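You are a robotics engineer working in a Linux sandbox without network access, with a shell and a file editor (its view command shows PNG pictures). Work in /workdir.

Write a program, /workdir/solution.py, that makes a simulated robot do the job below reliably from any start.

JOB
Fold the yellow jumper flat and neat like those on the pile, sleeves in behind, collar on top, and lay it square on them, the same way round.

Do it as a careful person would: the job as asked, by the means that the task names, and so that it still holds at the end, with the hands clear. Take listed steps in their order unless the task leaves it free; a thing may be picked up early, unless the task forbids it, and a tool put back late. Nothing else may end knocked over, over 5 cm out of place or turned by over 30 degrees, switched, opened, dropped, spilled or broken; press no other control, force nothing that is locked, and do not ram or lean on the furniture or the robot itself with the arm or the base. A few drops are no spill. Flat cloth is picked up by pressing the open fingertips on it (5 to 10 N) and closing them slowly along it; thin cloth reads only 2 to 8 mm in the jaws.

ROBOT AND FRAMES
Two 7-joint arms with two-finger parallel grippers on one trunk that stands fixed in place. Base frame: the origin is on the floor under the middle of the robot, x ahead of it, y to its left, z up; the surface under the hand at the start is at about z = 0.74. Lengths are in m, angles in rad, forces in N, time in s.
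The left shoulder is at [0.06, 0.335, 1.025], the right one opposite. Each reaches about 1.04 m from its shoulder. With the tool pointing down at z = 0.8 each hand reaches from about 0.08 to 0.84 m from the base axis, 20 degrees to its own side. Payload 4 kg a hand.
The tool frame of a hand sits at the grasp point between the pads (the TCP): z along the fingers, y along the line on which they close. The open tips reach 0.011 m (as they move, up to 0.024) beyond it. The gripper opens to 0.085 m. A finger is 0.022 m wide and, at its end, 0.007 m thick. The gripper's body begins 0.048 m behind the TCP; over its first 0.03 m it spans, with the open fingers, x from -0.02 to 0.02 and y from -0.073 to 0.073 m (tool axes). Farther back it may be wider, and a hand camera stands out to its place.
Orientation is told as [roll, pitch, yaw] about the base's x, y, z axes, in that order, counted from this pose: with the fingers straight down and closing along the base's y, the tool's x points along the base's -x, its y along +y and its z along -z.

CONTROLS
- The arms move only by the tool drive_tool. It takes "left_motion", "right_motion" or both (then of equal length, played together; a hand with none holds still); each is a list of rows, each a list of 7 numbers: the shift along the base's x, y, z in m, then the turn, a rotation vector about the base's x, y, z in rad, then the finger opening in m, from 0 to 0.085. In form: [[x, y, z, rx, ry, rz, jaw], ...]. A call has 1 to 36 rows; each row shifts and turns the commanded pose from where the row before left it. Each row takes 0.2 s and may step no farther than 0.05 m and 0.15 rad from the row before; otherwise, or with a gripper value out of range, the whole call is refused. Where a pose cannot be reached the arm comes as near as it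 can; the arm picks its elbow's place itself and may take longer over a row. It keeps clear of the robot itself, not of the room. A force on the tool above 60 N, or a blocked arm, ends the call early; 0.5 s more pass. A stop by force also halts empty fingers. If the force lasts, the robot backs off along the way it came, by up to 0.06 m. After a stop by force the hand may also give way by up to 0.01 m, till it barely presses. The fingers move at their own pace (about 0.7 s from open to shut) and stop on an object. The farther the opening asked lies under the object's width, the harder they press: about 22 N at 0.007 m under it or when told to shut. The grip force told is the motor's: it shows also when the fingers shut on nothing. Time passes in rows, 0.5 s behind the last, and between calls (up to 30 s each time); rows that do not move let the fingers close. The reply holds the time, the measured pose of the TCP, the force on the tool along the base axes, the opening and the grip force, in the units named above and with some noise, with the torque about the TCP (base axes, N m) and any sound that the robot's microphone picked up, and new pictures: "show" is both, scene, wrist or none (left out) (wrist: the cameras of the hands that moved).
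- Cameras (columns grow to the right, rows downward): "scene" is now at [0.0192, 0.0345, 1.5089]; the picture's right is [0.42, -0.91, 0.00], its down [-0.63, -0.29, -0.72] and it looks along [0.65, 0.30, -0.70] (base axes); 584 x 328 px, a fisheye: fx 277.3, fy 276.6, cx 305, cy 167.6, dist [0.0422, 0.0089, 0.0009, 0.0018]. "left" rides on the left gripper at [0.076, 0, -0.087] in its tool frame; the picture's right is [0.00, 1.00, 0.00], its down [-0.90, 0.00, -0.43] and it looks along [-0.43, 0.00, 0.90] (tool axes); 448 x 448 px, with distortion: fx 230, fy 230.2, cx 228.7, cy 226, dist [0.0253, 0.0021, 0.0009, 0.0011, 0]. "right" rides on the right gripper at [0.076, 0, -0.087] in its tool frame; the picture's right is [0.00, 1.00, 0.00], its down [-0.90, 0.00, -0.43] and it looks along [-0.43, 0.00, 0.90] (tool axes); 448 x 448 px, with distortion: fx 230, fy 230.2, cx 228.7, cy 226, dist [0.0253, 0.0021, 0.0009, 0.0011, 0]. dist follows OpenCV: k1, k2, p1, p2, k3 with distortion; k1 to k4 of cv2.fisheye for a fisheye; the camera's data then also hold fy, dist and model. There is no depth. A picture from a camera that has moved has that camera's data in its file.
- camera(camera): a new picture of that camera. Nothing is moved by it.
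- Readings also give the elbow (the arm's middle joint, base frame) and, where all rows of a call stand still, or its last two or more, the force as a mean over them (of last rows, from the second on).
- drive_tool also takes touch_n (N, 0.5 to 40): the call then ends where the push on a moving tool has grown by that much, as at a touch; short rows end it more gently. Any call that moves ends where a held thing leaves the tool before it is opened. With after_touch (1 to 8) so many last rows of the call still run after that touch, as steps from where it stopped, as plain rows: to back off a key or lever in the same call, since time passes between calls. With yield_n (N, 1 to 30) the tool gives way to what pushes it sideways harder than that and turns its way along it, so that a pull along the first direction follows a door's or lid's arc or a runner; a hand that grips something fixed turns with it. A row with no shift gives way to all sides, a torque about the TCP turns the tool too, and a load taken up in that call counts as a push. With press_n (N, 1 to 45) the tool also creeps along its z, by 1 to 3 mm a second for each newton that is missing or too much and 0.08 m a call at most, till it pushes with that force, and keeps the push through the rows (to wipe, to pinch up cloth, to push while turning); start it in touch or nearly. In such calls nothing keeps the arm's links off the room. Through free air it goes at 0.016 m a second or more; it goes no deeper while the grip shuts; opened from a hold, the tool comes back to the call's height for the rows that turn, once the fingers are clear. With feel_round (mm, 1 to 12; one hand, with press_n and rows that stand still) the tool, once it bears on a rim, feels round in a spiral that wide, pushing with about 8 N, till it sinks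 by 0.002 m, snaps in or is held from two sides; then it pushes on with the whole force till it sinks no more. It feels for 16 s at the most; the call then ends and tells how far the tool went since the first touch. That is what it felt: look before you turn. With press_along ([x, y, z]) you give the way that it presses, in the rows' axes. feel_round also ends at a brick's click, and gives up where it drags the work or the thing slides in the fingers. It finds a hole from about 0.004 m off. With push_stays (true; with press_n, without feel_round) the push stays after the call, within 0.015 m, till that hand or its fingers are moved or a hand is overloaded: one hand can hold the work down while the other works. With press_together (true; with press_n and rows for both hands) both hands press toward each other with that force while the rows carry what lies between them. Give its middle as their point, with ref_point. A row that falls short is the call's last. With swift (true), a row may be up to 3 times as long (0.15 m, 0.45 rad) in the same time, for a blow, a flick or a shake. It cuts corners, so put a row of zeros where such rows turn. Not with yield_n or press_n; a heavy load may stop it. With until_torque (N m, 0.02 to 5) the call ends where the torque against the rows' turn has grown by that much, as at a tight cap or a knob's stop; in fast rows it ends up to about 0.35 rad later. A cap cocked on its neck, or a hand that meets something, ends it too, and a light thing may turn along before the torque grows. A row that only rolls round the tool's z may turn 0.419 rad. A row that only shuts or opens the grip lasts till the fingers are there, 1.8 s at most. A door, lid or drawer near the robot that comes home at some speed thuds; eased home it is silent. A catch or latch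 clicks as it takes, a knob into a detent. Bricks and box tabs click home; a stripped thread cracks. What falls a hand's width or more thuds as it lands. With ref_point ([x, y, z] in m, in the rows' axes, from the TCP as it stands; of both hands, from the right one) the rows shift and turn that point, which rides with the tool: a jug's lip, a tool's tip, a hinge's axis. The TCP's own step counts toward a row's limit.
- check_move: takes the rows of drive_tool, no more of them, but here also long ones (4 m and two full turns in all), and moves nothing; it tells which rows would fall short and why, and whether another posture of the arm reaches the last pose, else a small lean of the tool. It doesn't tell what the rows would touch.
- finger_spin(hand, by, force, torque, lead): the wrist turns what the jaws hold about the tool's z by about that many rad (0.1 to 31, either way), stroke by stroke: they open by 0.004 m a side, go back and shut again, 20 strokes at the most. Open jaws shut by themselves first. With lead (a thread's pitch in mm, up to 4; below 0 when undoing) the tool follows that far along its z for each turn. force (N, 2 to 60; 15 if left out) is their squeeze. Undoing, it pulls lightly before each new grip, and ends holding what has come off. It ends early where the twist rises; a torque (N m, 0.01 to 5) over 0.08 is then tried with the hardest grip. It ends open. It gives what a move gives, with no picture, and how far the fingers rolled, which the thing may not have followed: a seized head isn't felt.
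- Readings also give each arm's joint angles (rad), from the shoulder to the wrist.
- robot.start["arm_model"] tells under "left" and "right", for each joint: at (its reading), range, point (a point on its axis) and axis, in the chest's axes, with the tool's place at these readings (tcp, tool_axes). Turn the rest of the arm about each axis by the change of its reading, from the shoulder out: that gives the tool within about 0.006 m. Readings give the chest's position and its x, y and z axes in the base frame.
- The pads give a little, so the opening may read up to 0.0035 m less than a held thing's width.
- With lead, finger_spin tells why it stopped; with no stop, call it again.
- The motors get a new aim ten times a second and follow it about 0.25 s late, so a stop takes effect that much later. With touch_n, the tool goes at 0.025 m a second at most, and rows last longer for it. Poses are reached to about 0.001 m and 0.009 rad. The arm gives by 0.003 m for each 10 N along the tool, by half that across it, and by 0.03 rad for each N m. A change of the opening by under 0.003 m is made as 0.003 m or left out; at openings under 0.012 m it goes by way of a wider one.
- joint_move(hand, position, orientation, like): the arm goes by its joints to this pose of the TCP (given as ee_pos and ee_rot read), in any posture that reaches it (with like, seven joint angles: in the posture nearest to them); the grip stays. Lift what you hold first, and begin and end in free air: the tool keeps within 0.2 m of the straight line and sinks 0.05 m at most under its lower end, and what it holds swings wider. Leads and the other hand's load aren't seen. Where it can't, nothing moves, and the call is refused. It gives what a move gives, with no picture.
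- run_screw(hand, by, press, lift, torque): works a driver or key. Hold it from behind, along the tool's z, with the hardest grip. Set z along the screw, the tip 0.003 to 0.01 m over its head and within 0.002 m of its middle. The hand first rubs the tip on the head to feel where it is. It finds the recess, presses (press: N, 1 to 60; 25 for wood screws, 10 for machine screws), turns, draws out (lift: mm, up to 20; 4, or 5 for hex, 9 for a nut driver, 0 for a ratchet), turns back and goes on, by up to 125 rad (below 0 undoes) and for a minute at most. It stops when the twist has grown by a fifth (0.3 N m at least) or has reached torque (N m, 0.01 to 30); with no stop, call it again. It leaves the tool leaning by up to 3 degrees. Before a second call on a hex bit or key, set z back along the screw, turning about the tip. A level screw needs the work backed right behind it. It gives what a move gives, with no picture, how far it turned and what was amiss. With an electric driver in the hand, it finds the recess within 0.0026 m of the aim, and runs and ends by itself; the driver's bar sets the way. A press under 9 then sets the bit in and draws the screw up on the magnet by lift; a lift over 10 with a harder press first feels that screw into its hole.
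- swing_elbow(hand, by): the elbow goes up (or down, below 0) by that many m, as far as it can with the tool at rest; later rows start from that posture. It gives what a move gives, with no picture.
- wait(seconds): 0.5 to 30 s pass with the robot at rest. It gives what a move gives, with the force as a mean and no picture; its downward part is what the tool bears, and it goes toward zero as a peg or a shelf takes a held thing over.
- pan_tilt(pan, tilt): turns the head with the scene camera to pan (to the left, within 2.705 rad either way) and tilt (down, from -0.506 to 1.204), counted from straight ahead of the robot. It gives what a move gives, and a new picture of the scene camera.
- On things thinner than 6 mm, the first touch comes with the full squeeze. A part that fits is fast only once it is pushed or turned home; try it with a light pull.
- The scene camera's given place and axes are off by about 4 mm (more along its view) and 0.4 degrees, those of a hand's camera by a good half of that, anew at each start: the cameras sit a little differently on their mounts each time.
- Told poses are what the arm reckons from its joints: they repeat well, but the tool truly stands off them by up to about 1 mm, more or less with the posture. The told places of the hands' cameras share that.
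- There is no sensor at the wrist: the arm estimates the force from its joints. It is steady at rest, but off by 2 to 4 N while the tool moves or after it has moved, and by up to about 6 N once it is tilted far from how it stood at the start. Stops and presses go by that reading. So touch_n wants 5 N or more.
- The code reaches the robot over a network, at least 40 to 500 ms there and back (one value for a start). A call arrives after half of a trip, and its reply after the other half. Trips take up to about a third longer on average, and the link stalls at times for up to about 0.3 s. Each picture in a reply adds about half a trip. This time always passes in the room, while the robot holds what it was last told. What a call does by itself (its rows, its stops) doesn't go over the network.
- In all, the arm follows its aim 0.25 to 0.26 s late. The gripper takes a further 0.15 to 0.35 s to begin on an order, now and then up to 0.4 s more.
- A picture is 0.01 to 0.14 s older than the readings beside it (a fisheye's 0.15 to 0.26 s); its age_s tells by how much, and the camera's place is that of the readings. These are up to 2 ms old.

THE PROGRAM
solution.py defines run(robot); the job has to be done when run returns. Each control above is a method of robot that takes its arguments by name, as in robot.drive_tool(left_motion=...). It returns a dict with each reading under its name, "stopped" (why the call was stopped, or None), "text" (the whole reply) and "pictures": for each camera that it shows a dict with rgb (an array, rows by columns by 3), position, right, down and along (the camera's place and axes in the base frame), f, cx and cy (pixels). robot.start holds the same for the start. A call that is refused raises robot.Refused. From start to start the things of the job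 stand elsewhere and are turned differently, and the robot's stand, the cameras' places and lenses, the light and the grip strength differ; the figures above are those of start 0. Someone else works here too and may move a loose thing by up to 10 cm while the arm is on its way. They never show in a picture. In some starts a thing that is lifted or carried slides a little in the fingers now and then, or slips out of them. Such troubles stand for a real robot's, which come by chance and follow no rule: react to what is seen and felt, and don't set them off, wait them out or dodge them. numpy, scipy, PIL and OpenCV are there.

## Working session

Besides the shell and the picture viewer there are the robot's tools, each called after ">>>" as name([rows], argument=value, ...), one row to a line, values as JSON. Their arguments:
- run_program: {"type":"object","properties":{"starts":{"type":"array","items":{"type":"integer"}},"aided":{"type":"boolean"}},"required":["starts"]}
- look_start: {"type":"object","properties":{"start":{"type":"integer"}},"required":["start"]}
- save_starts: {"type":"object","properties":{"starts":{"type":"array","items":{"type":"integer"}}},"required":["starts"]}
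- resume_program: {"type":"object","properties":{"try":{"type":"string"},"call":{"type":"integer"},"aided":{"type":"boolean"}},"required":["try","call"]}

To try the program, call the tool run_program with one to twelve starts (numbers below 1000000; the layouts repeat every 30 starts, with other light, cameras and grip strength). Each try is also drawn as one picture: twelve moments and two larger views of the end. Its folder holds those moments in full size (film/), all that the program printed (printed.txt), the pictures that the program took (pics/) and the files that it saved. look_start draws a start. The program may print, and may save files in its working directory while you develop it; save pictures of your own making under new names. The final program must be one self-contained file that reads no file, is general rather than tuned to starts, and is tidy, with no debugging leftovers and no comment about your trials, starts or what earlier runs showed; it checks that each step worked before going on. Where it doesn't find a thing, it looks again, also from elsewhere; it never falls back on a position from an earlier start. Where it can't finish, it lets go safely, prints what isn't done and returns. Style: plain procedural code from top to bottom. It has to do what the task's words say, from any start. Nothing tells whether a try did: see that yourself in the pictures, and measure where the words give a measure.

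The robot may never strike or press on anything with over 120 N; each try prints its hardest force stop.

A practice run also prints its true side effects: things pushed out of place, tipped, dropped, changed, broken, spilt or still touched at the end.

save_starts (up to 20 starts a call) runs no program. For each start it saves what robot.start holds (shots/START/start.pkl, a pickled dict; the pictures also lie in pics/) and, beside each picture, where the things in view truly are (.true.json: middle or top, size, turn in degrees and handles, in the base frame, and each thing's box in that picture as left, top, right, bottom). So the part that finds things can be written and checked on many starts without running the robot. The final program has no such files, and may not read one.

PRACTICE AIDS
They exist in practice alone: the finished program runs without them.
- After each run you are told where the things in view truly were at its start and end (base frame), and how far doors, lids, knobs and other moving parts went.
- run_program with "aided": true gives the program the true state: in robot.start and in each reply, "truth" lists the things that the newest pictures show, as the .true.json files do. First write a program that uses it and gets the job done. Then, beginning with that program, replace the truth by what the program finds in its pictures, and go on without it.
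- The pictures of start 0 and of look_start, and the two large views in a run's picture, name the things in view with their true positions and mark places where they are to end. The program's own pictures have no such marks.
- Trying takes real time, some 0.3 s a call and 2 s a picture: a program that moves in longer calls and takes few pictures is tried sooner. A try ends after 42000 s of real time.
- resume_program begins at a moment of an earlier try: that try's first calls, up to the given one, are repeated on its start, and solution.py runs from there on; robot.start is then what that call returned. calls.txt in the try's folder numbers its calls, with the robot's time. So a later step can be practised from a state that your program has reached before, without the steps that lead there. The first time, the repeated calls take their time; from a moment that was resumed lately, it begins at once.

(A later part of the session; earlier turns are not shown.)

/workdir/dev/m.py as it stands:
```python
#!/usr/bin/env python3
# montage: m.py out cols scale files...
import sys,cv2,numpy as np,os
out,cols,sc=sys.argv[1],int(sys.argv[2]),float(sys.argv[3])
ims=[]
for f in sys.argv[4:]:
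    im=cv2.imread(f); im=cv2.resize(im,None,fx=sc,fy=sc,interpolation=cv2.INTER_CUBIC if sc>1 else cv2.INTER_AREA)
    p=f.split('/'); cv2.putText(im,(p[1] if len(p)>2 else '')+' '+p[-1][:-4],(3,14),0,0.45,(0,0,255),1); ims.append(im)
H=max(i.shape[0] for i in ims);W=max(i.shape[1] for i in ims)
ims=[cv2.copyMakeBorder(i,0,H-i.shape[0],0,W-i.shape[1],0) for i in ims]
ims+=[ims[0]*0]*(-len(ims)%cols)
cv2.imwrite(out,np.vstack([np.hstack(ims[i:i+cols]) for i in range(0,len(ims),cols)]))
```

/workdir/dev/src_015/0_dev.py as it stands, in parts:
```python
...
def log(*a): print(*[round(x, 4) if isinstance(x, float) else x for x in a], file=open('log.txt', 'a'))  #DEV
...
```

View /tmp/a.png

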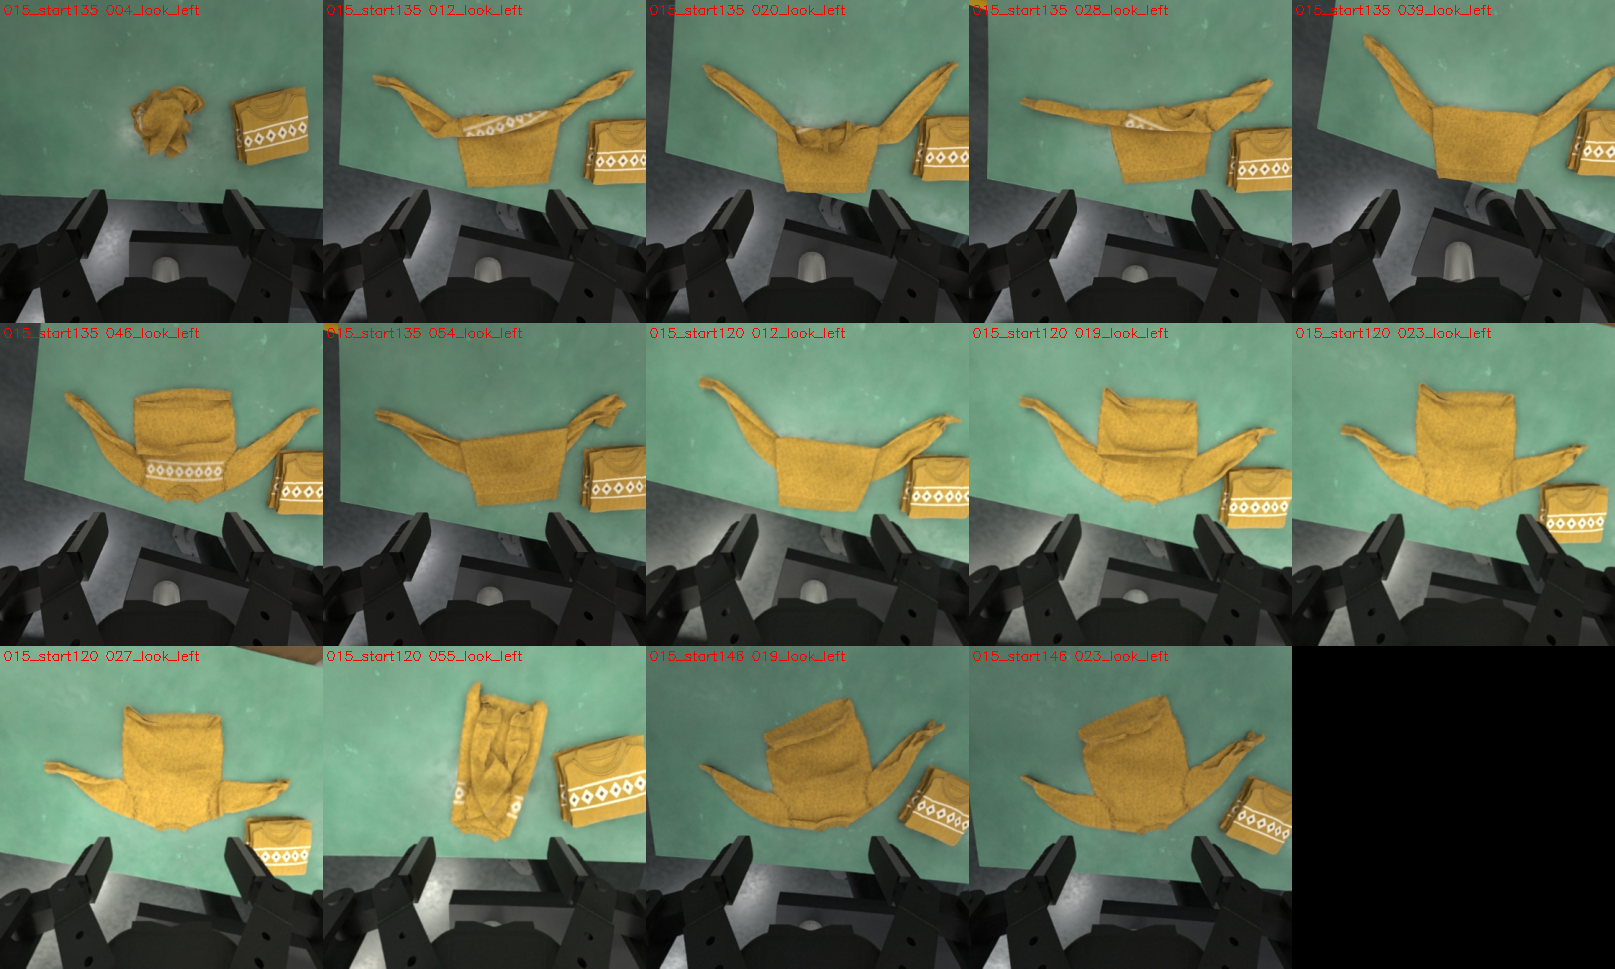

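View /tmp/b.png

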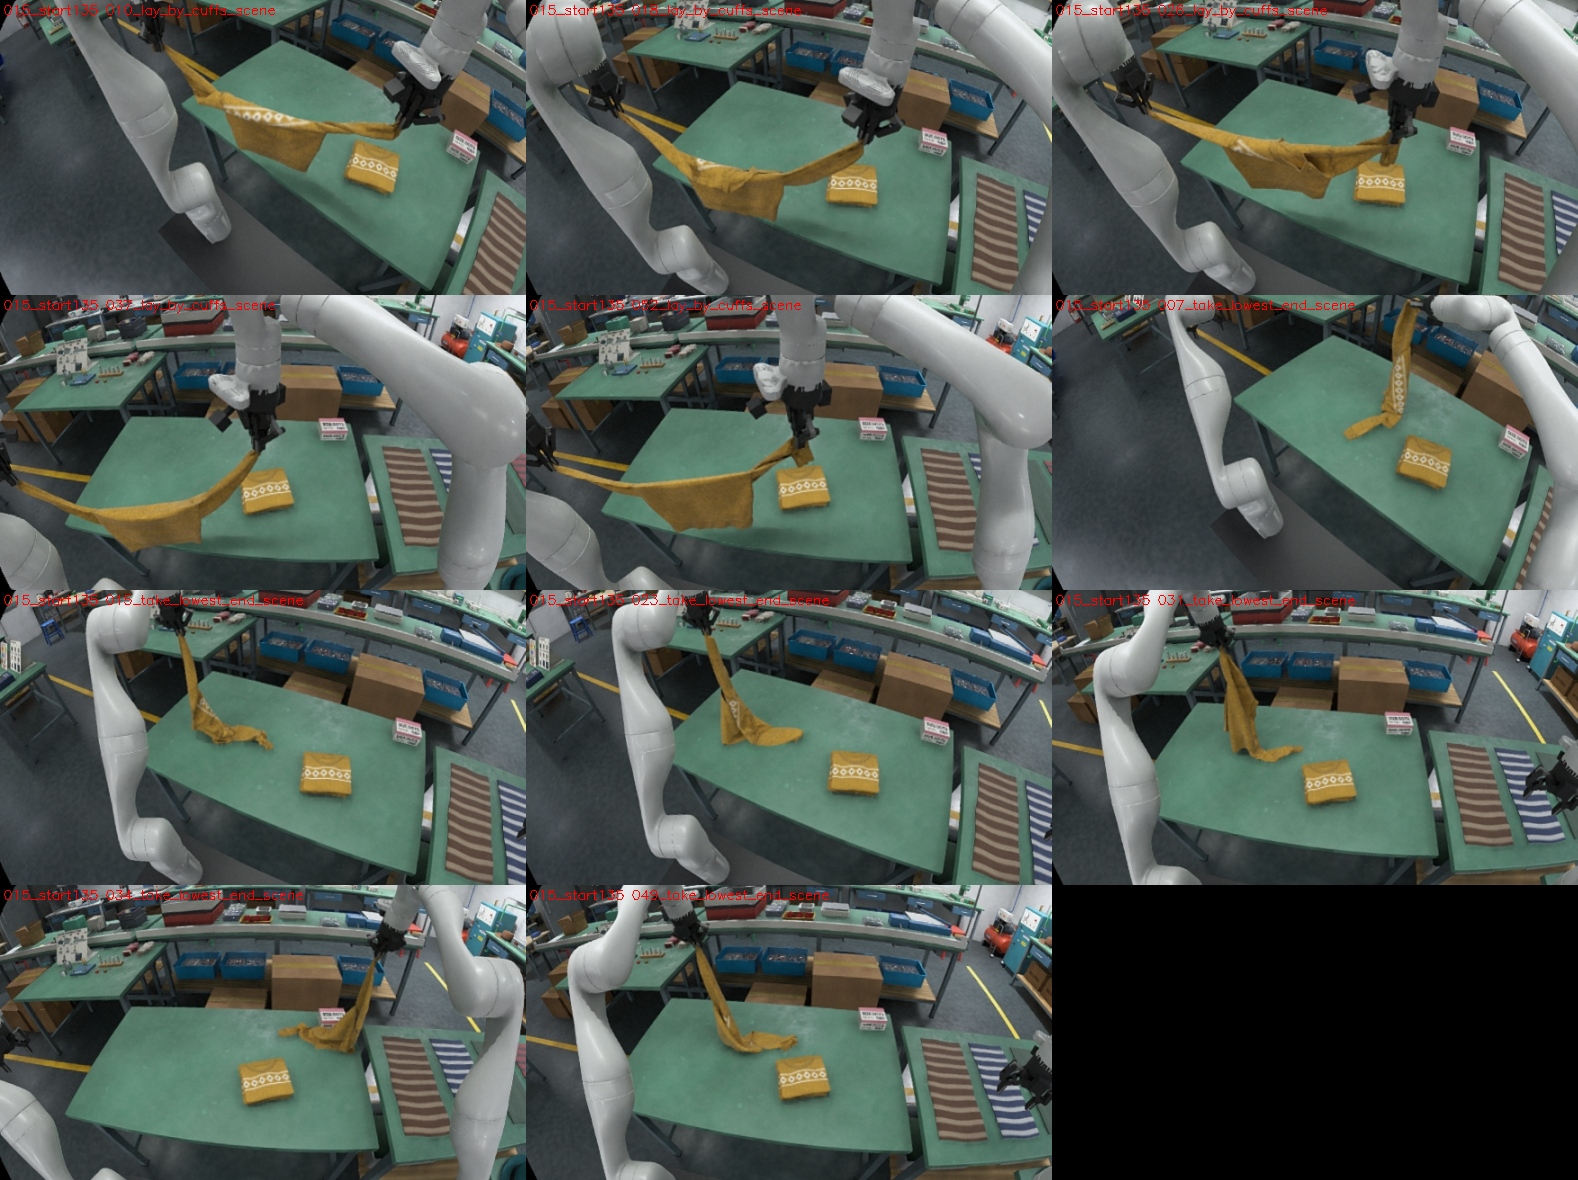

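```bash
cd /workdir; cat > dev/tr.py <<'E'
import sys,glob,ast,numpy as np
np.set_printoptions(precision=0,suppress=True,linewidth=200)
for d in sorted(sum([glob.glob('/workdir/runs/%s_*'%a) for a in sys.argv[1:]],[])):
    try: L=[l for l in open(d+'/log.txt') if l.startswith('truth [')]
    except OSError: continue
    if not L: continue
    T=ast.literal_eval(L[-1][6:]); j=[t for t in T if t['name']=='yellow jumper']; P=[t for t in T if 'folded' in t['name']]
    if not j or not P: continue
    j=j[0]; p=max(P,key=lambda t:t['centre'][2]); a=np.radians(p['yaw']+90); ax=np.array([np.cos(a),np.sin(a)]); lf=np.array([-ax[1],ax[0]])
    f=lambda q:1000*np.array([(np.array(q[:2])-p['centre'][:2])@lf,(np.array(q[:2])-p['centre'][:2])@ax])
    if j['top_z']<.8: continue
    C=np.array([f(c) for c in j['corners']]); C=C[np.argsort(np.arctan2(C[:,1],C[:,0]))]
    print(d.split('/')[-1],'top %.0f'%(1000*(j['top_z']-.791)),'cen',f(j['centre']),'corners',*C,'neck',f(j['neck']),'own',*[f(c) for c in j['own_corners']],j['lies_open'])
E
python3 dev/tr.py 012 014 015; grep -n -B3 -A3 "err 0.0[4-9]\|err 0\.[1-9]" runs/015_start120/log.txt runs/015_start130/log.txt | cut -c1-330 | head -40
```

```text
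012_start32 top 48 cen [  1. -13.] corners [-80. -87.] [ 96. -77.] [ 81. 100.] [-68.  85.] neck [-7. 76.] own [-64.  58.] [44. 52.] [-41.  12.] [30. 18.] 0.21
012_start35 top 50 cen [ 8. -6.] corners [-69. -75.] [ 96. -61.] [76. 95.] [-80.  93.] neck [35. 87.] own [-43.  39.] [25. 35.] [-8. 40.] [39. -3.] 0.21
012_start37 top 46 cen [  3. -14.] corners [-73. -83.] [ 91. -80.] [87. 83.] [-71.  82.] neck [ 4. 87.] own [-41.  47.] [36. 47.] [-20.  41.] [12. 46.] 0.21
014_start99 top 41 cen [  6. -14.] corners [-92. -62.] [ 99. -80.] [82. 91.] [-81.  79.] neck [14. 86.] own [-56.  39.] [43. 39.] [-6. 48.] [55. 10.] 0.23
015_start120 top 43 cen [  8. -16.] corners [-84. -75.] [101. -81.] [79. 90.] [-73.  74.] neck [15. 79.] own [-42.  51.] [33. 43.] [ 1. 34.] [33. 21.] 0.22
015_start123 top 12 cen [338. 187.] corners [414.  92.] [260. 102.] [443. 333.] [270. 337.] neck [345. 197.] own [313. 289.] [385. 286.] [289. 163.] [377. 154.] 0.31
015_start125 top 50 cen [-14. -27.] corners [-104.  -77.] [  71. -100.] [85. 88.] [-85.  92.] neck [-13.  48.] own [-51.  39.] [72. -4.] [-60. -37.] [ 10. -23.] 0.24
015_start127 top 44 cen [ 25. -13.] corners [-61. -81.] [111. -69.] [110.  78.] [-46.  87.] neck [ 2. 91.] own [-2. 49.] [74. 53.] [10. 14.] [47. 38.] 0.21
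015_start129 top 44 cen [ -7. -21.] corners [-97. -76.] [ 89. -88.] [83. 81.] [-83.  78.] neck [-13.  85.] own [-52.  20.] [26. 34.] [-23.  32.] [39. -3.] 0.22
015_start130 top 43 cen [  3. -11.] corners [-84. -72.] [ 90. -72.] [75. 79.] [-85.  80.] neck [-9. 92.] own [-32.  45.] [41. 50.] [-17.  53.] [37. 41.] 0.21
015_start134 top 46 cen [ -2. -10.] corners [-84. -76.] [ 91. -57.] [88. 80.] [-91.  81.] neck [ 1. 84.] own [-69.  24.] [29. 32.] [-49.  28.] [36. 48.] 0.21
015_start140 top 47 cen [ -6. -16.] corners [-96. -79.] [ 79. -80.] [74. 81.] [-71.  86.] neck [ 8. 90.] own [-66.  33.] [35. 38.] [-14.  51.] [ 70. -14.] 0.22
015_start146 top 30 cen [ -7. -70.] corners [ -31. -198.] [  70. -157.] [ 82. 101.] [-75.  94.] neck [  10. -196.] own [-44.  65.] [  -2. -107.] [ -43. -153.] [  24. -141.] 0.34
runs/015_start120/log.txt-333-  pic 076_lay_on_pile_right
runs/015_start120/log.txt-334-  pic 077_lay_on_pile_left
runs/015_start120/log.txt-335-let_go t=515.4 real=3489  | l [0.55  0.168 0.894] err 0.001 F[1, 0, -2] gap 34.7/0 j[-2.7, -0.6, -2.8, 1.6, -0.4, 1.0, -0.2] | r [0.592 0.022 0.894] err 0.001 F[1, 0, -1] gap 35.1/0 j[0.3, 1.0, -0.6, 1.0, 0.3, 1.3, -0.4]
runs/015_start120/log.txt:336:park t=518.5 real=3492  | l [0.425 0.597 0.99 ] err 0.338 F[1, -2, 0] gap 85.0/0 j[-3.1, -0.8, -1.6, 1.6, -0.9, 1.6, 0.7] | r [ 0.438 -0.285  0.992] err 0.251 F[0, 0, -1] gap 85.0/0 j[-0.4, 0.3, -0.5, 1.8, 0.1, 1.1, -0.4] left hand out of reach, approached as far as the arm can: row 10 (row 10: join
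runs/015_start120/log.txt-337-set_posture t=524.5 real=3496  | l [0.331 0.914 1.061] err 0.000 F[0, -1, 0] gap 85.0/0 j[-1.1, 0.9, 0.1, 0.5, -0.1, 1.8, 0.0]
runs/015_start120/log.txt-338-set_posture t=526.9 real=3498  | r [ 0.33 -0.5   1.06] err 0.000 F[1, 1, 0] gap 85.0/0 j[-0.9, 0.0, -0.3, 1.8, 0.0, 1.3, 0.0]
runs/015_start120/log.txt-339-square_up t=531.6 real=3501  | l [0.483 0.108 1.019] err 0.002 F[0, 1, 0] gap 85.0/0 j[0.1, 0.3, -0.6, 1.6, 0.2, 1.0, -0.2]
--
runs/015_start130/log.txt-292-side_views t=441.2 real=3006  | l [ 0.48  -0.117  0.831] err 0.001 F[-4, -1, 1] gap 85.1/0 j[1.3, 1.1, 0.7, 2.2, 0.2, -1.2, -0.7]
runs/015_start130/log.txt-293-  pic 069_side_views_left
runs/015_start130/log.txt-294-park t=442.2 real=3006  | l [ 0.479 -0.117  0.881] err 0.001 F[-4, -1, 2] gap 85.1/0 j[1.4, 0.9, 0.8, 2.3, 0.3, -1.1, -0.7]
runs/015_start130/log.txt:295:park t=447.9 real=3011  | l [0.439 0.096 0.933] err 0.577 F[-2, 0, -1] gap 85.1/0 j[-0.4, 0.8, -1.5, 2.5, -1.0, -1.1, 0.9] | r [ 0.33  -0.499  1.061] err 0.001 F[2, 0, -1] gap 85.1/0 j[-1.3, 0.1, -0.8, 1.8, 0.0, 1.3, -0.0] left hand out of reach, approached as far as the arm can: row 5 (row 5: joint
runs/015_start130/log.txt-296-set_posture t=455.7 real=3017  | l [0.33  0.648 1.061] err 0.000 F[0, 0, 0] gap 85.1/0 j[-1.0, 0.3, -0.2, 1.5, 0.1, 1.4, -0.0]
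```

```bash
cd /workdir; ls runs/015_start134/ | sed -n '95,140p' | grep png; grep -n -A40 "^spine" runs/015_start134/log.txt | cut -c1-260
```

```text
043_look_left.png
044_hover_left.png
045_slide_left.png
046_look_scene.png
047_look_left.png
048_hover_right.png
049_close_on_right.png
050_close_on_right.png
051_close_on_right.png
052_hover_left.png
053_close_on_left.png
054_fold_in_half_scene.png
055_turn_over_scene.png
056_look_scene.png
057_look_left.png
058_measure_pile_left.png
059_hover_right.png
060_hover_left.png
061_close_on_right.png
062_close_on_left.png
063_lift_packet_right.png
064_lift_packet_left.png
211:spine 0.0046 -0.0024 [81. 84. 88. 90. 89. 88. 89.] [85. 87. 93. 97. 96. 93. 90.]
212-top 0.184 hem 0.184
213-hover t=375.4 real=2373  | r [ 0.694 -0.048  0.81 ] err 0.001 F[-1, -1, 0] gap 37.7/0 j[0.4, 1.3, 0.3, 0.5, -0.5, 1.5, 1.4]
214-  pic 048_hover_right
215-shift [-0.006 -0.   ] agreement 0.9213372
216-press_on t=377.1 real=2381  | r [ 0.688 -0.048  0.767] err 0.002 F[0, 0, 3] gap 37.9/0 j[0.4, 1.3, 0.3, 0.6, -0.5, 1.4, 1.4]
217-press_on t=378.3 real=2393  | r [ 0.689 -0.048  0.767] err 0.004 F[0, -1, 5] gap 37.9/0 j[0.4, 1.3, 0.3, 0.6, -0.5, 1.4, 1.4]
218-press_on t=379.4 real=2405  | r [ 0.69  -0.047  0.767] err 0.006 F[0, -1, 6] gap 38.4/1 j[0.4, 1.3, 0.3, 0.6, -0.5, 1.4, 1.4]
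219-close_on t=381.7 real=2432  | r [ 0.671 -0.049  0.768] err 0.005 F[1, 0, 5] gap 0.0/17 j[0.4, 1.2, 0.3, 0.7, -0.5, 1.3, 1.4]
220-close_on t=382.8 real=2446  | r [ 0.669 -0.049  0.771] err 0.001 F[-1, 1, -1] gap 0.0/18 j[0.4, 1.2, 0.3, 0.7, -0.5, 1.3, 1.4]
221-  pic 049_close_on_right
222-GRIP r 0.0 lean 0.25 yaw off 0.00
223-pinch t=385.2 real=2464  | r [ 0.669 -0.049  0.791] err 0.000 F[0, 1, -2] gap 37.9/0 j[0.4, 1.2, 0.3, 0.7, -0.5, 1.4, 1.4]
224-press_on t=386.9 real=2473  | r [ 0.686 -0.048  0.769] err 0.002 F[-1, -1, 1] gap 37.9/0 j[0.4, 1.3, 0.3, 0.4, -0.5, 1.5, 1.4]
225-press_on t=388.0 real=2486  | r [ 0.687 -0.048  0.768] err 0.005 F[1, -1, 4] gap 38.9/0 j[0.4, 1.3, 0.3, 0.4, -0.5, 1.5, 1.4]
226-press_on t=389.1 real=2499  | r [ 0.688 -0.048  0.767] err 0.007 F[2, 0, 6] gap 39.1/2 j[0.4, 1.3, 0.3, 0.4, -0.5, 1.5, 1.4]
227-press_on t=390.3 real=2515  | r [ 0.688 -0.048  0.767] err 0.008 F[2, 0, 7] gap 39.6/1 j[0.4, 1.3, 0.3, 0.4, -0.5, 1.5, 1.4]
228-press_on t=391.5 real=2532  | r [ 0.689 -0.047  0.766] err 0.009 F[3, 0, 7] gap 40.1/2 j[0.4, 1.3, 0.3, 0.4, -0.5, 1.5, 1.4]
229-close_on t=394.1 real=2576  | r [ 0.669 -0.048  0.768] err 0.008 F[1, -1, 9] gap 0.0/18 j[0.4, 1.3, 0.3, 0.6, -0.5, 1.4, 1.4]
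230-close_on t=395.3 real=2599  | r [ 0.667 -0.048  0.768] err 0.001 F[0, 0, 0] gap 0.0/18 j[0.4, 1.3, 0.3, 0.6, -0.5, 1.4, 1.4]
231-  pic 050_close_on_right
232-GRIP r 0.0 lean 0.28 yaw off 0.00
233-pinch t=397.8 real=2625  | r [ 0.666 -0.048  0.788] err 0.001 F[1, 0, -2] gap 37.9/0 j[0.4, 1.2, 0.3, 0.6, -0.5, 1.5, 1.4]
234-press_on t=399.8 real=2634  | r [ 0.683 -0.049  0.769] err 0.002 F[1, 0, 2] gap 38.4/0 j[0.3, 1.5, 0.3, 0.1, -0.5, 1.8, 1.3]
235-press_on t=401.0 real=2651  | r [ 0.685 -0.049  0.768] err 0.005 F[2, 0, 5] gap 39.1/1 j[0.3, 1.5, 0.3, 0.1, -0.5, 1.7, 1.3]
236-press_on t=402.2 real=2667  | r [ 0.686 -0.049  0.767] err 0.007 F[3, 0, 7] gap 39.6/1 j[0.3, 1.5, 0.3, 0.1, -0.5, 1.7, 1.3]
237-press_on t=403.3 real=2680  | r [ 0.686 -0.048  0.767] err 0.008 F[3, 0, 7] gap 40.1/2 j[0.3, 1.5, 0.3, 0.1, -0.5, 1.7, 1.3]
238-press_on t=405.0 real=2702  | r [ 0.687 -0.048  0.767] err 0.009 F[5, 0, 8] gap 39.6/2 j[0.3, 1.5, 0.3, 0.1, -0.5, 1.7, 1.3]
239-close_on t=408.2 real=2747  | r [ 0.667 -0.049  0.767] err 0.009 F[3, -1, 9] gap 6.7/3 j[0.4, 1.3, 0.2, 0.5, -0.5, 1.6, 1.4]
240-close_on t=409.9 real=2776  | r [ 0.663 -0.049  0.768] err 0.001 F[0, 0, 2] gap 1.9/21 j[0.4, 1.3, 0.2, 0.5, -0.5, 1.6, 1.4]
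241-  pic 051_close_on_right
242-GRIP r 1.9 lean 0.33 yaw off 0.00
243-fold_in_half t=412.0 real=2809  | r [ 0.658 -0.058  0.778] err 0.002 F[0, 0, -1] gap 1.9/21 j[0.1, 1.1, -0.0, 1.2, -0.9, 1.0, 2.0]
244-hover t=417.2 real=2885  | l [0.695 0.072 0.811] err 0.002 F[1, 0, 1] gap 38.4/0 j[0.2, 1.3, -0.7, 0.4, 0.5, 1.6, 1.1]
245-  pic 052_hover_left
246-shift [-0.    -0.002] agreement 0.9139191
247-press_on t=418.9 real=2910  | l [0.695 0.07  0.766] err 0.002 F[-1, 0, 5] gap 38.4/0 j[0.2, 1.4, -0.6, 0.5, 0.5, 1.5, 1.1]
248-press_on t=420.0 real=2925  | l [0.695 0.07  0.766] err 0.003 F[0, 1, 5] gap 38.9/0 j[0.2, 1.4, -0.6, 0.5, 0.5, 1.5, 1.1]
249-press_on t=421.1 real=2941  | l [0.696 0.07  0.766] err 0.005 F[0, 0, 6] gap 38.9/1 j[0.2, 1.4, -0.6, 0.5, 0.5, 1.5, 1.1]
250-press_on t=422.3 real=2958  | l [0.696 0.07  0.766] err 0.006 F[0, 0, 8] gap 39.1/1 j[0.2, 1.4, -0.6, 0.5, 0.5, 1.5, 1.1]
251-close_on t=424.8 real=2997  | l [0.677 0.07  0.768] err 0.007 F[1, -1, 8] gap 4.3/7 j[0.2, 1.3, -0.7, 0.6, 0.5, 1.4, 1.0]
```

```bash
cd /workdir; d=runs/015_start134; python3 dev/m.py /tmp/a.png 4 0.9 $d/047_look_left.png $d/048_hover_right.png $d/049_close_on_right.png $d/050_close_on_right.png $d/051_close_on_right.png $d/053_close_on_left.png $d/057_look_left.png $d/063_lift_packet_right.png $d/064_lift_packet_left.png $d/06[6-7]*.png $d/068*.png; for s in 120 129 140 134 127 130; do grep "^lay_on_pile" runs/015_start$s/log.txt | cut -c1-300; done; grep -h "GRIP" runs/015_*/log.txt | awk '{print $3}' | sort -n | uniq -c | head -12
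```

```text
lay_on_pile t=507.8 real=3370  | l [0.423 0.128 0.978] err 0.001 F[1, -4, 0] gap 9.0/29 j[-1.6, -0.2, -2.4, 2.3, 1.0, 0.5, -2.0] | r [ 0.465 -0.015  0.978] err 0.001 F[-3, 4, 0] gap 5.1/30 j[1.1, 0.2, 0.4, 2.2, 0.7, 0.1, -1.1]
lay_on_pile t=511.5 real=3434  | l [0.549 0.166 0.826] err 0.002 F[0, -2, 3] gap 9.0/28 j[-2.9, -0.7, -3.0, 1.7, -0.3, 0.7, -0.2] | r [0.592 0.022 0.827] err 0.003 F[-3, 2, 5] gap 5.1/31 j[0.3, 1.0, -0.6, 1.1, 0.3, 1.1, -0.4]
lay_on_pile t=473.1 real=3242  | l [0.29  0.294 0.987] err 0.001 F[-1, -2, -1] gap 6.1/14 j[1.3, -0.6, 0.6, 2.4, 0.6, 1.0, -0.9] | r [0.274 0.155 0.989] err 0.002 F[-1, 2, -2] gap 6.5/13 j[1.5, 0.5, -0.1, 1.7, 0.9, 1.0, -2.2]
lay_on_pile t=475.8 real=3289  | l [0.421 0.29  0.826] err 0.001 F[-3, 0, 3] gap 6.1/14 j[2.3, -0.8, 1.9, 2.1, 0.9, 0.8, -0.8] | r [0.412 0.145 0.827] err 0.003 F[-1, 1, 0] gap 6.5/13 j[0.6, 0.9, -0.5, 1.4, 0.4, 0.8, -1.3]
lay_on_pile t=516.8 real=3582  | l [0.375 0.021 0.996] err 0.003 F[1, -3, -2] gap 7.7/26 j[1.6, 0.4, 0.5, 1.9, 0.7, 1.0, -2.2] | r [ 0.447 -0.081  0.989] err 0.004 F[-3, 2, -2] gap 8.0/22 j[-0.7, 0.3, -1.2, 2.2, 0.3, 0.1, -0.1]
lay_on_pile t=519.7 real=3629  | l [0.493 0.104 0.826] err 0.003 F[0, -3, -2] gap 7.7/25 j[0.3, 0.6, -0.2, 1.8, 0.0, 0.6, -1.1] | r [ 0.561 -0.003  0.827] err 0.004 F[-5, 1, 1] gap 8.0/22 j[0.2, 1.0, -0.6, 1.2, 0.4, 1.1, -0.1]
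lay_on_pile t=478.0 real=3466  | l [0.753 0.565 0.968] err 0.003 F[0, -6, 2] gap 6.7/19 j[-0.5, 1.1, -0.7, 0.5, 0.5, 1.5, 0.2] | r [0.752 0.411 0.958] err 0.016 F[-2, 7, 1] gap 7.2/18 j[0.8, 1.4, -0.2, 0.6, 0.0, -0.3, -0.5]
lay_on_pile t=480.4 real=3508  | l [0.698 0.563 0.826] err 0.003 F[1, -8, 4] gap 6.7/19 j[-0.6, 1.2, -0.7, 0.6, 0.5, 1.4, 0.1] | r [0.689 0.404 0.842] err 0.014 F[0, 8, -1] gap 7.2/19 j[0.8, 1.3, -0.2, 0.7, -0.1, 0.0, -0.5]
lay_on_pile t=407.3 real=2822  | l [ 0.479 -0.323  0.99 ] err 0.004 F[2, -4, 2] gap 7.5/28 j[1.4, 1.1, 0.9, 0.6, -0.1, 1.2, -1.3] | r [ 0.511 -0.448  0.993] err 0.003 F[-1, 2, -2] gap 5.3/38 j[-1.6, 0.9, -1.6, 2.0, 0.8, 0.6, -0.0]
lay_on_pile t=409.6 real=2889  | l [ 0.612 -0.289  0.829] err 0.004 F[3, -5, 1] gap 7.5/28 j[0.9, 1.2, 0.4, 0.6, -0.5, 1.0, -0.9] | r [ 0.65  -0.419  0.825] err 0.002 F[-2, 6, 1] gap 5.3/38 j[-0.6, 1.2, -1.0, 1.1, 0.8, 1.3, -0.0]
lay_on_pile t=411.1 real=2833  | l [ 0.484 -0.224  0.991] err 0.001 F[0, 1, -1] gap 7.0/24 j[1.3, 0.9, 0.3, 0.9, 0.5, 1.3, -1.7] | r [ 0.541 -0.343  0.995] err 0.003 F[3, 3, -3] gap 6.3/21 j[-1.3, 0.7, -1.4, 2.0, 0.5, 0.5, 0.2]
lay_on_pile t=413.3 real=2898  | l [ 0.608 -0.161  0.828] err 0.004 F[-1, -5, 1] gap 7.0/23 j[0.7, 1.1, -0.2, 0.7, 0.1, 1.2, -1.2] | r [ 0.672 -0.281  0.826] err 0.002 F[1, 2, 0] gap 6.3/21 j[-0.3, 1.1, -0.8, 1.0, 0.6, 1.3, 0.1]
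      2 0.0
      1 1.0
      1 1.6
      1 1.9
      2 2.0
      1 2.2
      7 2.3
      4 2.4
      2 2.5
      1 2.6
      5 2.7
      1 2.8
```

View /tmp/a.png

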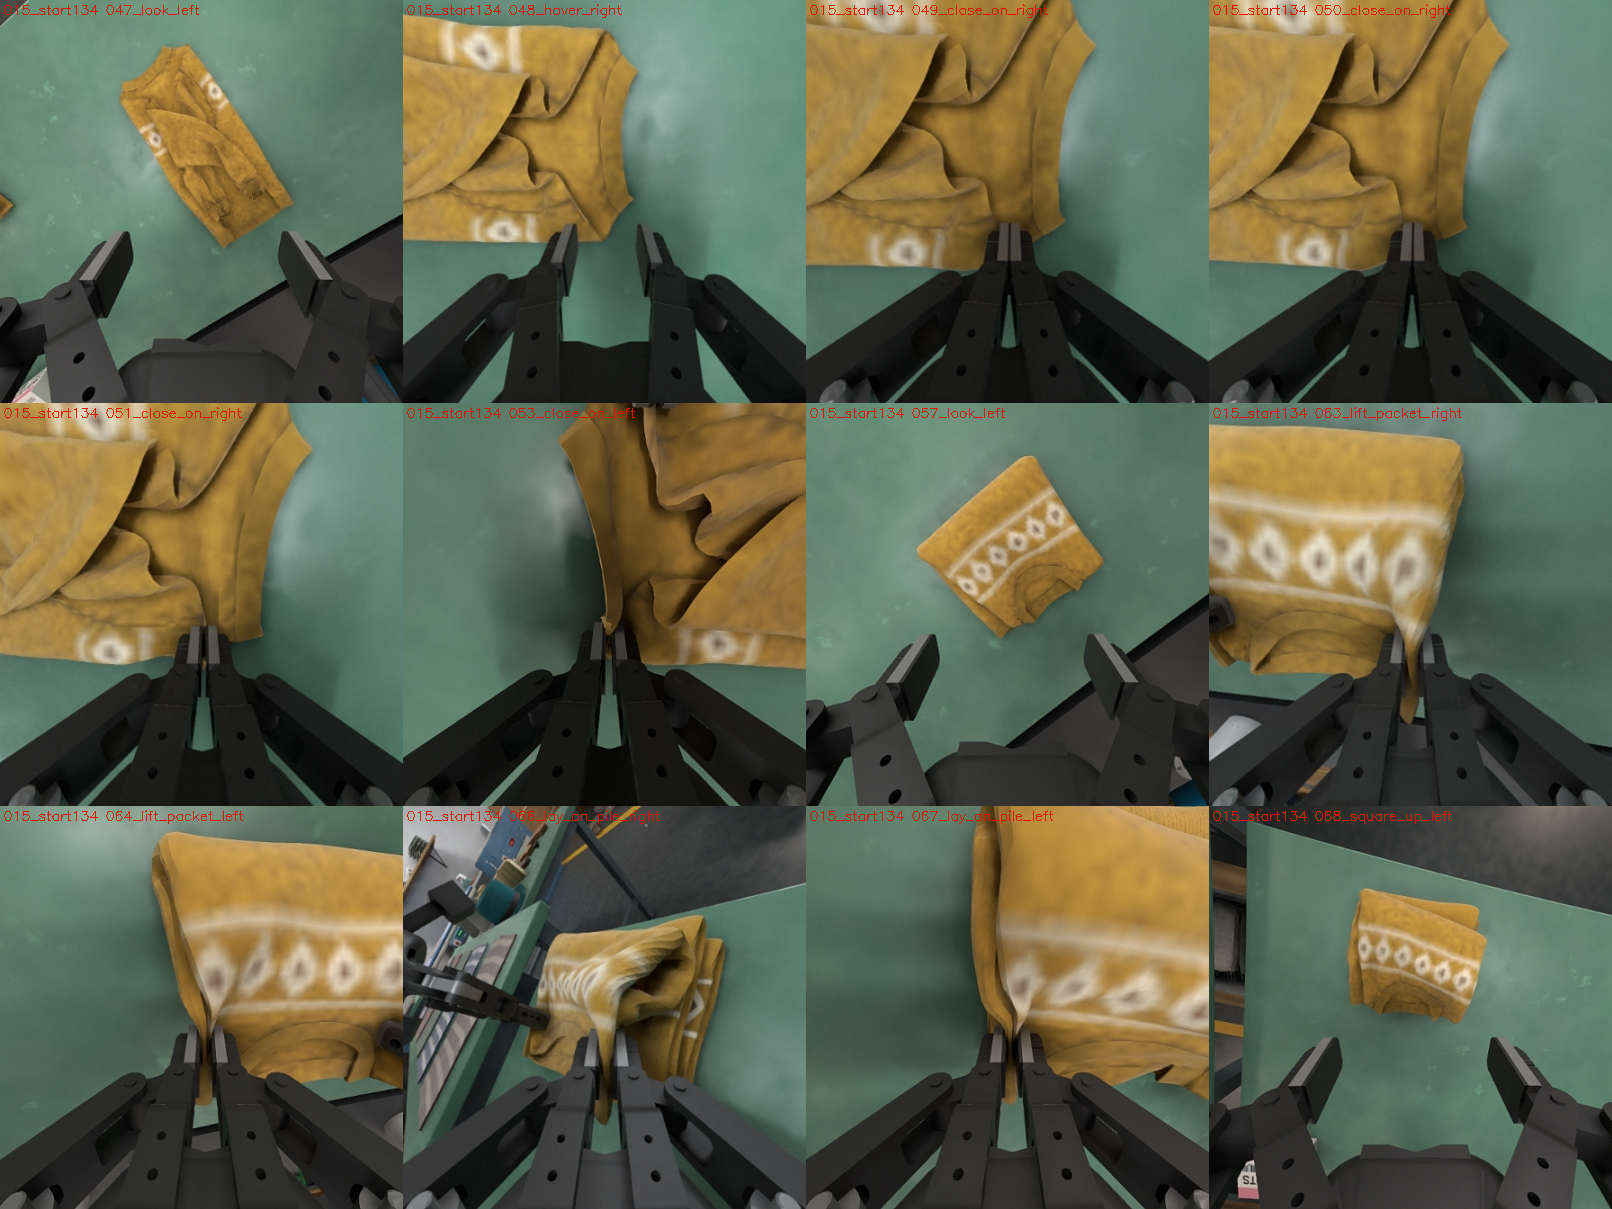

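```bash
cd /workdir; for f in runs/01[1-5]_*/log.txt; do if grep -q "^hem left" $f; then echo "$f $(grep -B12 '^hem left' $f | grep -E '^(GRIP|hem left)' | tr '\n' ' ') $(grep '^lift_packet' $f | grep -o 'gap [0-9.]*' | tr '\n' ' ')"; fi; done; for s in 120 129 140 134 127 130 122; do echo "== $s"; grep -E "^(side|sleeve|body \[)" runs/015_start$s/log.txt | cut -c1-170; done
```

```text
runs/012_start32/log.txt GRIP l 8.5 lean 0.17 yaw off 0.00 r 7.9 lean 0.17 yaw off 0.00 hem left left 0.0 hem left right 0.0  gap 7.9 gap 7.9 
runs/012_start35/log.txt GRIP l 4.0 lean 0.17 yaw off 0.00 r 7.2 lean 0.17 yaw off 0.00 hem left left 0.0 hem left right 0.4375  gap 4.0 gap 7.2 
runs/012_start37/log.txt GRIP l 8.6 lean 0.17 yaw off 0.00 r 7.9 lean 0.17 yaw off 0.00 hem left left 0.0 hem left right 0.0  gap 8.3 gap 7.9 
runs/014_start99/log.txt GRIP l 6.8 lean 0.17 yaw off 0.00 r 4.7 lean 0.40 yaw off -0.30 hem left left 0.0 hem left right 0.125  gap 6.5 gap 4.3 
runs/015_start120/log.txt GRIP l 9.4 lean 0.17 yaw off 0.00 r 6.2 lean 0.17 yaw off 0.00 hem left left 0.0 hem left right 0.0  gap 9.0 gap 5.9 
runs/015_start125/log.txt GRIP l 6.8 lean 0.18 yaw off 0.00 r 4.6 lean 0.17 yaw off 0.00 hem left left 0.25 hem left right 0.0625  gap 6.8 gap 4.6 
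runs/015_start127/log.txt GRIP l 7.5 lean 0.17 yaw off 0.00 r 6.0 lean 0.17 yaw off 0.00 hem left left 0.0 hem left right 0.0  gap 7.5 gap 5.3 
runs/015_start129/log.txt GRIP l 6.5 lean 0.17 yaw off 0.00 r 7.1 lean 0.17 yaw off 0.00 hem left left 0.0 hem left right 0.0  gap 6.1 gap 6.8 
runs/015_start130/log.txt GRIP l 7.8 lean 0.17 yaw off 0.00 r 6.3 lean 0.17 yaw off 0.00 hem left left 0.0 hem left right 0.0  gap 7.0 gap 6.3 
runs/015_start134/log.txt GRIP l 6.7 lean 0.17 yaw off 0.00 r 7.7 lean 0.17 yaw off 0.00 hem left left 0.125 hem left right 0.5  gap 6.7 gap 7.2 
runs/015_start140/log.txt GRIP l 8.0 lean 0.17 yaw off 0.00 r 8.3 lean 0.18 yaw off 0.00 hem left left 0.0 hem left right 0.0  gap 8.0 gap 8.0 
runs/015_start146/log.txt GRIP l 3.5 lean 0.17 yaw off 0.00 r 8.3 lean 0.17 yaw off 0.00 hem left left 0.0 hem left right 0.0  gap 3.5 gap 8.0 
== 120
body [0.512 0.408] [0.976 0.218] moved [-0.001 -0.003  0.002] 0.6834
side 1 [ 99. 101. 104. 107. 109.]
body [0.513 0.411] [0.977 0.211] moved [ 0.001  0.001 -0.001] 0.8203
side 1 [96. 95. 93. 93. 96.]
body [0.515 0.405] [0.973 0.23 ] moved [-0.003  0.001  0.003] 0.7234
side -1 [ 97. 101. 109. 118. 126.]
body [0.517 0.403] [0.973 0.23 ] moved [-0.002  0.001 -0.   ] 0.7884
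side -1 [98. 97. 95. 92. 88.]
sleeve 1 [0.251 0.165] left 1.2233
body [0.517 0.404] [0.972 0.234] moved [0.002 0.    0.001] 0.7852
sleeve -1 [-0.236  0.118] left -1.4448
body [0.519 0.404] [0.972 0.234] moved [-0.     0.002 -0.   ] 0.8139
side 1 [85. 85. 85. 84. 89. 91. 93. 93. 94. 94. 93. 92. 91.]
side -1 [85. 86. 85. 88. 90. 92. 93. 95. 95. 95. 95. 94. 92.]
body [0.387 0.367] [ 0.98  -0.201] moved [0.005 0.004 0.009] 0.794
side_views t=542.3 real=3509  | l [0.483 0.11  0.94 ] err 0.002 F[1, -1, 0] gap 85.0/0 j[0.1, 0.4, -0.5, 1.8, 0.3, 0.8, -0.2]
side_views t=556.0 real=3518  | r [ 0.407 -0.031  0.83 ] err 0.001 F[-1, 2, 2] gap 85.0/0 j[-1.8, -0.7, -2.2, 2.4, -2.2, 0.7, 2.2]
== 129
body [0.453 0.46 ] [ 0.996 -0.09 ] moved [-0.005 -0.002  0.   ] 0.7295
body [0.451 0.46 ] [ 0.996 -0.09 ] moved [-0.    -0.002  0.   ] 0.735
side 1 [ 98. 100. 102. 103. 104. 105.]
body [0.453 0.462] [ 0.996 -0.09 ] moved [ 0.002  0.002 -0.   ] 0.8065
side 1 [97. 97. 96. 93. 94. 97.]
body [0.453 0.456] [ 0.997 -0.072] moved [-0.003  0.001  0.003] 0.7183
side -1 [ 98. 105. 111. 114. 117. 122.]
body [0.453 0.456] [ 0.997 -0.072] moved [0. 0. 0.] 0.84
side -1 [84. 85. 83. 84. 82. 79.]
sleeve 1 [0.242 0.22 ] left 1.7803
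body [0.454 0.455] [ 0.998 -0.063] moved [0.001 0.001 0.001] 0.8359
sleeve -1 [-0.247  0.176] left -1.82
body [0.455 0.456] [ 0.997 -0.073] moved [-0.001  0.001 -0.001] 0.8238
side 1 [85. 85. 82. 87. 92. 94. 95. 97. 96. 96. 96. 94. 94. 96. 95.]
side -1 [79. 78. 77. 77. 78. 79. 81. 84. 84. 84. 84. 84. 83. 79. 77.]
body [0.314 0.476] [ 0.965 -0.263] moved [0.001 0.003 0.001] 0.8814
side_views t=496.8 real=3346  | l [0.319 0.239 0.941] err 0.002 F[0, 0, -1] gap 85.3/0 j[-0.5, -0.1, -0.8, 2.3, -0.1, 0.7, 0.2]
side_views t=507.1 real=3355  | r [0.288 0.073 0.83 ] err 0.001 F[0, 0, -2] gap 85.3/0 j[1.3, 0.6, 0.4, 2.4, 0.4, -0.5, -0.4]
== 140
body [0.417 0.351] [0.978 0.21 ] moved [ 0.003 -0.004  0.   ] 0.7475
side 1 [103. 109. 112. 115. 121. 128. 131.]
body [0.417 0.353] [0.978 0.21 ] moved [0.002 0.    0.   ] 0.8148
side 1 [91. 89. 88. 89. 87. 84. 82.]
body [0.418 0.349] [0.976 0.218] moved [-0.002  0.     0.001] 0.6864
side -1 [114. 117. 120. 123. 125. 126. 105.]
body [0.418 0.349] [0.976 0.218] moved [0. 0. 0.] 0.782
side -1 [91. 90. 88. 86. 83. 80. 76.]
sleeve 1 [0.248 0.205] left 1.5888
body [0.418 0.351] [0.976 0.218] moved [0.002 0.    0.   ] 0.7837
sleeve -1 [-0.241  0.178] left -1.6278
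body [0.418 0.351] [0.976 0.218] moved [0. 0. 0.] 0.8584
side 1 [75. 78. 78. 79. 81. 83. 84. 86. 86. 86. 86. 86. 85. 82. 77.]
side -1 [85. 84. 84. 84. 85. 85. 87. 90. 90. 89. 88. 85. 83. 81. 78.]
body [0.351 0.387] [ 0.892 -0.451] moved [0.007 0.004 0.017] 0.6667
side_views t=544.7 real=3699  | l [0.441 0.059 0.94 ] err 0.001 F[0, -1, -2] gap 84.8/0 j[0.2, 0.4, -0.5, 1.8, 0.3, 0.8, -0.3]
side_views t=556.7 real=3707  | r [ 0.358 -0.084  0.831] err 0.001 F[-2, -3, 2] gap 85.1/0 j[0.8, 0.4, 0.1, 2.4, 0.0, -0.1, -0.1]
== 134
body [0.615 0.052] [-1.    -0.012] moved [ 0.002 -0.002 -0.   ] 0.7356
side 1 [ 96.  96.  97.  99. 101. 102.]
body [0.615 0.052] [-1.    -0.012] moved [0. 0. 0.] 0.8604
side 1 [92. 92. 90. 87. 90. 93.]
body [0.615 0.056] [-1.    -0.026] moved [-0.001 -0.     0.002] 0.7411
side -1 [103. 107. 110. 113. 115. 115.]
body [0.615 0.056] [-1.    -0.026] moved [0. 0. 0.] 0.8182
side -1 [95. 93. 91. 87. 86. 84.]
sleeve 1 [0.249 0.186] right 1.5121
body [0.615 0.056] [-1.    -0.026] moved [0. 0. 0.] 0.8585
sleeve -1 [-0.257  0.202] left -1.8284
body [0.615 0.056] [-1.    -0.026] moved [0. 0. 0.] 0.8334
side 1 [81. 81. 79. 85. 86. 87. 88. 89. 89. 88. 88. 87. 87. 88. 89.]
side -1 [84. 84. 86. 88. 90. 93. 95. 97. 96. 95. 95. 92. 89. 88. 87.]
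body [0.702 0.01 ] [-1.    -0.004] moved [-0.003  0.003 -0.003] 0.9142
side_views t=526.4 real=3688  | l [0.688 0.479 0.939] err 0.002 F[1, 0, 0] gap 85.2/0 j[-0.6, 0.8, -0.7, 1.1, 0.6, 1.2, -0.3]
side_views t=537.2 real=3695  | r [0.636 0.36  0.83 ] err 0.001 F[0, 2, 1] gap 85.2/0 j[1.0, 1.2, 0.4, 1.2, 0.3, -0.4, -0.6]
== 127
body [0.523 0.047] [0.999 0.051] moved [ 0.002 -0.002 -0.   ] 0.7344
side 1 [92. 93. 93. 93. 94. 96.]
body [0.526 0.051] [0.999 0.042] moved [ 0.002  0.003 -0.001] 0.7268
side 1 [80. 76. 69. 73. 78. 83.]
body [0.526 0.047] [0.998 0.056] moved [-0.001  0.     0.002] 0.7188
side -1 [109. 114. 117. 120. 126. 128.]
body [0.526 0.047] [0.998 0.056] moved [0. 0. 0.] 0.8236
side -1 [87. 88. 88. 86. 83. 78.]
sleeve 1 [0.236 0.204] left 1.7038
body [0.526 0.045] [0.998 0.056] moved [-0.002 -0.     0.   ] 0.8124
sleeve -1 [-0.254  0.189] right -1.787
body [0.526 0.047] [0.998 0.056] moved [ 0.002  0.    -0.   ] 0.8194
side 1 [84. 81. 77. 82. 84. 85. 83. 81. 79. 78. 76. 73. 77. 79. 81.]
side -1 [83. 84. 83. 84. 85. 85. 87. 87. 88. 89. 89. 88. 86. 82. 78.]
body [0.453 0.29 ] [ 0.75  -0.661] moved [-0.005  0.006  0.003] 0.8339
side_views t=474.4 real=3209  | r [ 0.536 -0.384  0.939] err 0.001 F[1, -3, 2] gap 85.3/0 j[-0.6, 0.5, -0.7, 1.8, 0.4, 0.8, -0.4]
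side_views t=483.7 real=3216  | l [ 0.493 -0.253  0.83 ] err 0.001 F[5, 4, 3] gap 85.3/0 j[1.2, 1.0, 0.4, 1.9, 0.1, -0.9, -0.4]
== 130
body [0.508 0.18 ] [0.997 0.072] moved [ 0.002 -0.002  0.   ] 0.7232
side 1 [ 91.  97. 101. 104. 108. 117.]
body [0.508 0.18 ] [0.997 0.072] moved [0. 0. 0.] 0.8681
side 1 [86. 85. 83. 80. 78. 76.]
body [0.508 0.174] [0.996 0.087] moved [-0.004 -0.001  0.002] 0.6959
side -1 [ 97. 103. 110. 115. 121. 127.]
body [0.508 0.174] [0.996 0.087] moved [0. 0. 0.] 0.8536
side -1 [91. 93. 93. 92. 90. 87.]
sleeve 1 [0.239 0.225] left 1.8016
body [0.508 0.174] [0.996 0.093] moved [ 0.001 -0.     0.001] 0.8487
sleeve -1 [-0.249  0.196] left -1.7675
body [0.508 0.174] [0.996 0.093] moved [0. 0. 0.] 0.816
side 1 [85. 84. 82. 83. 85. 85. 86. 86. 85. 85. 83. 82. 81. 77. 76.]
side -1 [74. 75. 76. 80. 82. 84. 87. 87. 91. 94. 94. 93. 91. 88. 85.]
side_views t=430.9 real=2997  | r [ 0.541 -0.249  0.941] err 0.002 F[1, -3, -1] gap 85.1/0 j[-0.4, 0.5, -0.9, 1.7, 0.6, 0.9, -0.5]
side_views t=441.2 real=3006  | l [ 0.48  -0.117  0.831] err 0.001 F[-4, -1, 1] gap 85.1/0 j[1.3, 1.1, 0.7, 2.2, 0.2, -1.2, -0.7]
== 122
body [0.552 0.032] [0.975 0.222] moved [ 0.002 -0.002 -0.   ] 0.7184
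side 1 [ 93.  98. 103. 107. 112. 121.]
body [0.554 0.032] [0.975 0.223] moved [-0.     0.002  0.   ] 0.8241
side 1 [88. 88. 86. 86. 82. 81.]
body [0.556 0.026] [0.97  0.241] moved [-0.003 -0.     0.003] 0.6566
side -1 [111. 116. 121. 126. 126. 120.]
body [0.556 0.026] [0.97  0.241] moved [0. 0. 0.] 0.8314
side -1 [88. 87. 85. 81. 78. 76.]
sleeve 1 [0.249 0.183] left 1.3784
body [0.556 0.026] [0.97  0.241] moved [0. 0. 0.] 0.7892
sleeve -1 [-0.236  0.177] right -1.6854
body [0.556 0.026] [0.97  0.241] moved [0. 0. 0.] 0.8271
side 1 [85. 84. 84. 85. 86. 87. 87. 88. 88. 87. 86. 85. 84. 82. 80.]
side -1 [78. 79. 77. 79. 77. 78. 82. 87. 89. 89. 87. 82. 79. 77. 74.]
body [0.432 0.302] [ 0.828 -0.561] moved [-0.004  0.003  0.009] 0.8539
side_views t=563.4 real=4205  | r [ 0.572 -0.341  0.94 ] err 0.001 F[1, 1, 1] gap 85.2/0 j[-0.1, 0.4, -0.0, 1.7, 0.0, 0.8, -0.0]
side_views t=572.1 real=4212  | l [ 0.518 -0.211  0.831] err 0.002 F[-1, -2, 2] gap 85.2/0 j[1.3, 1.1, 0.6, 1.9, 0.2, -0.9, -0.6]
```

```bash
cd /workdir; A=""; for s in 120 123 129 140 146 134 125 122 144 127 130; do n=$(grep -B8 "^spine" runs/015_start$s/log.txt | grep -o "pic [0-9]*_look_[lr]" | head -1 | cut -c5-7); [ -z "$n" ] && n=$(awk '/pic .*look_[lr]/{n=$2} /^spine/{print substr(n,1,3); exit}' runs/015_start$s/log.txt); A="$A $s:$((10#$n))"; done; echo $A; python3 dev/z.py /tmp/a.png 015 4 0.21 390 $A
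```

```text
120:55 123:47 129:51 140:47 146:51 134:47 125:46 122:47 144:43 127:47 130:47
```

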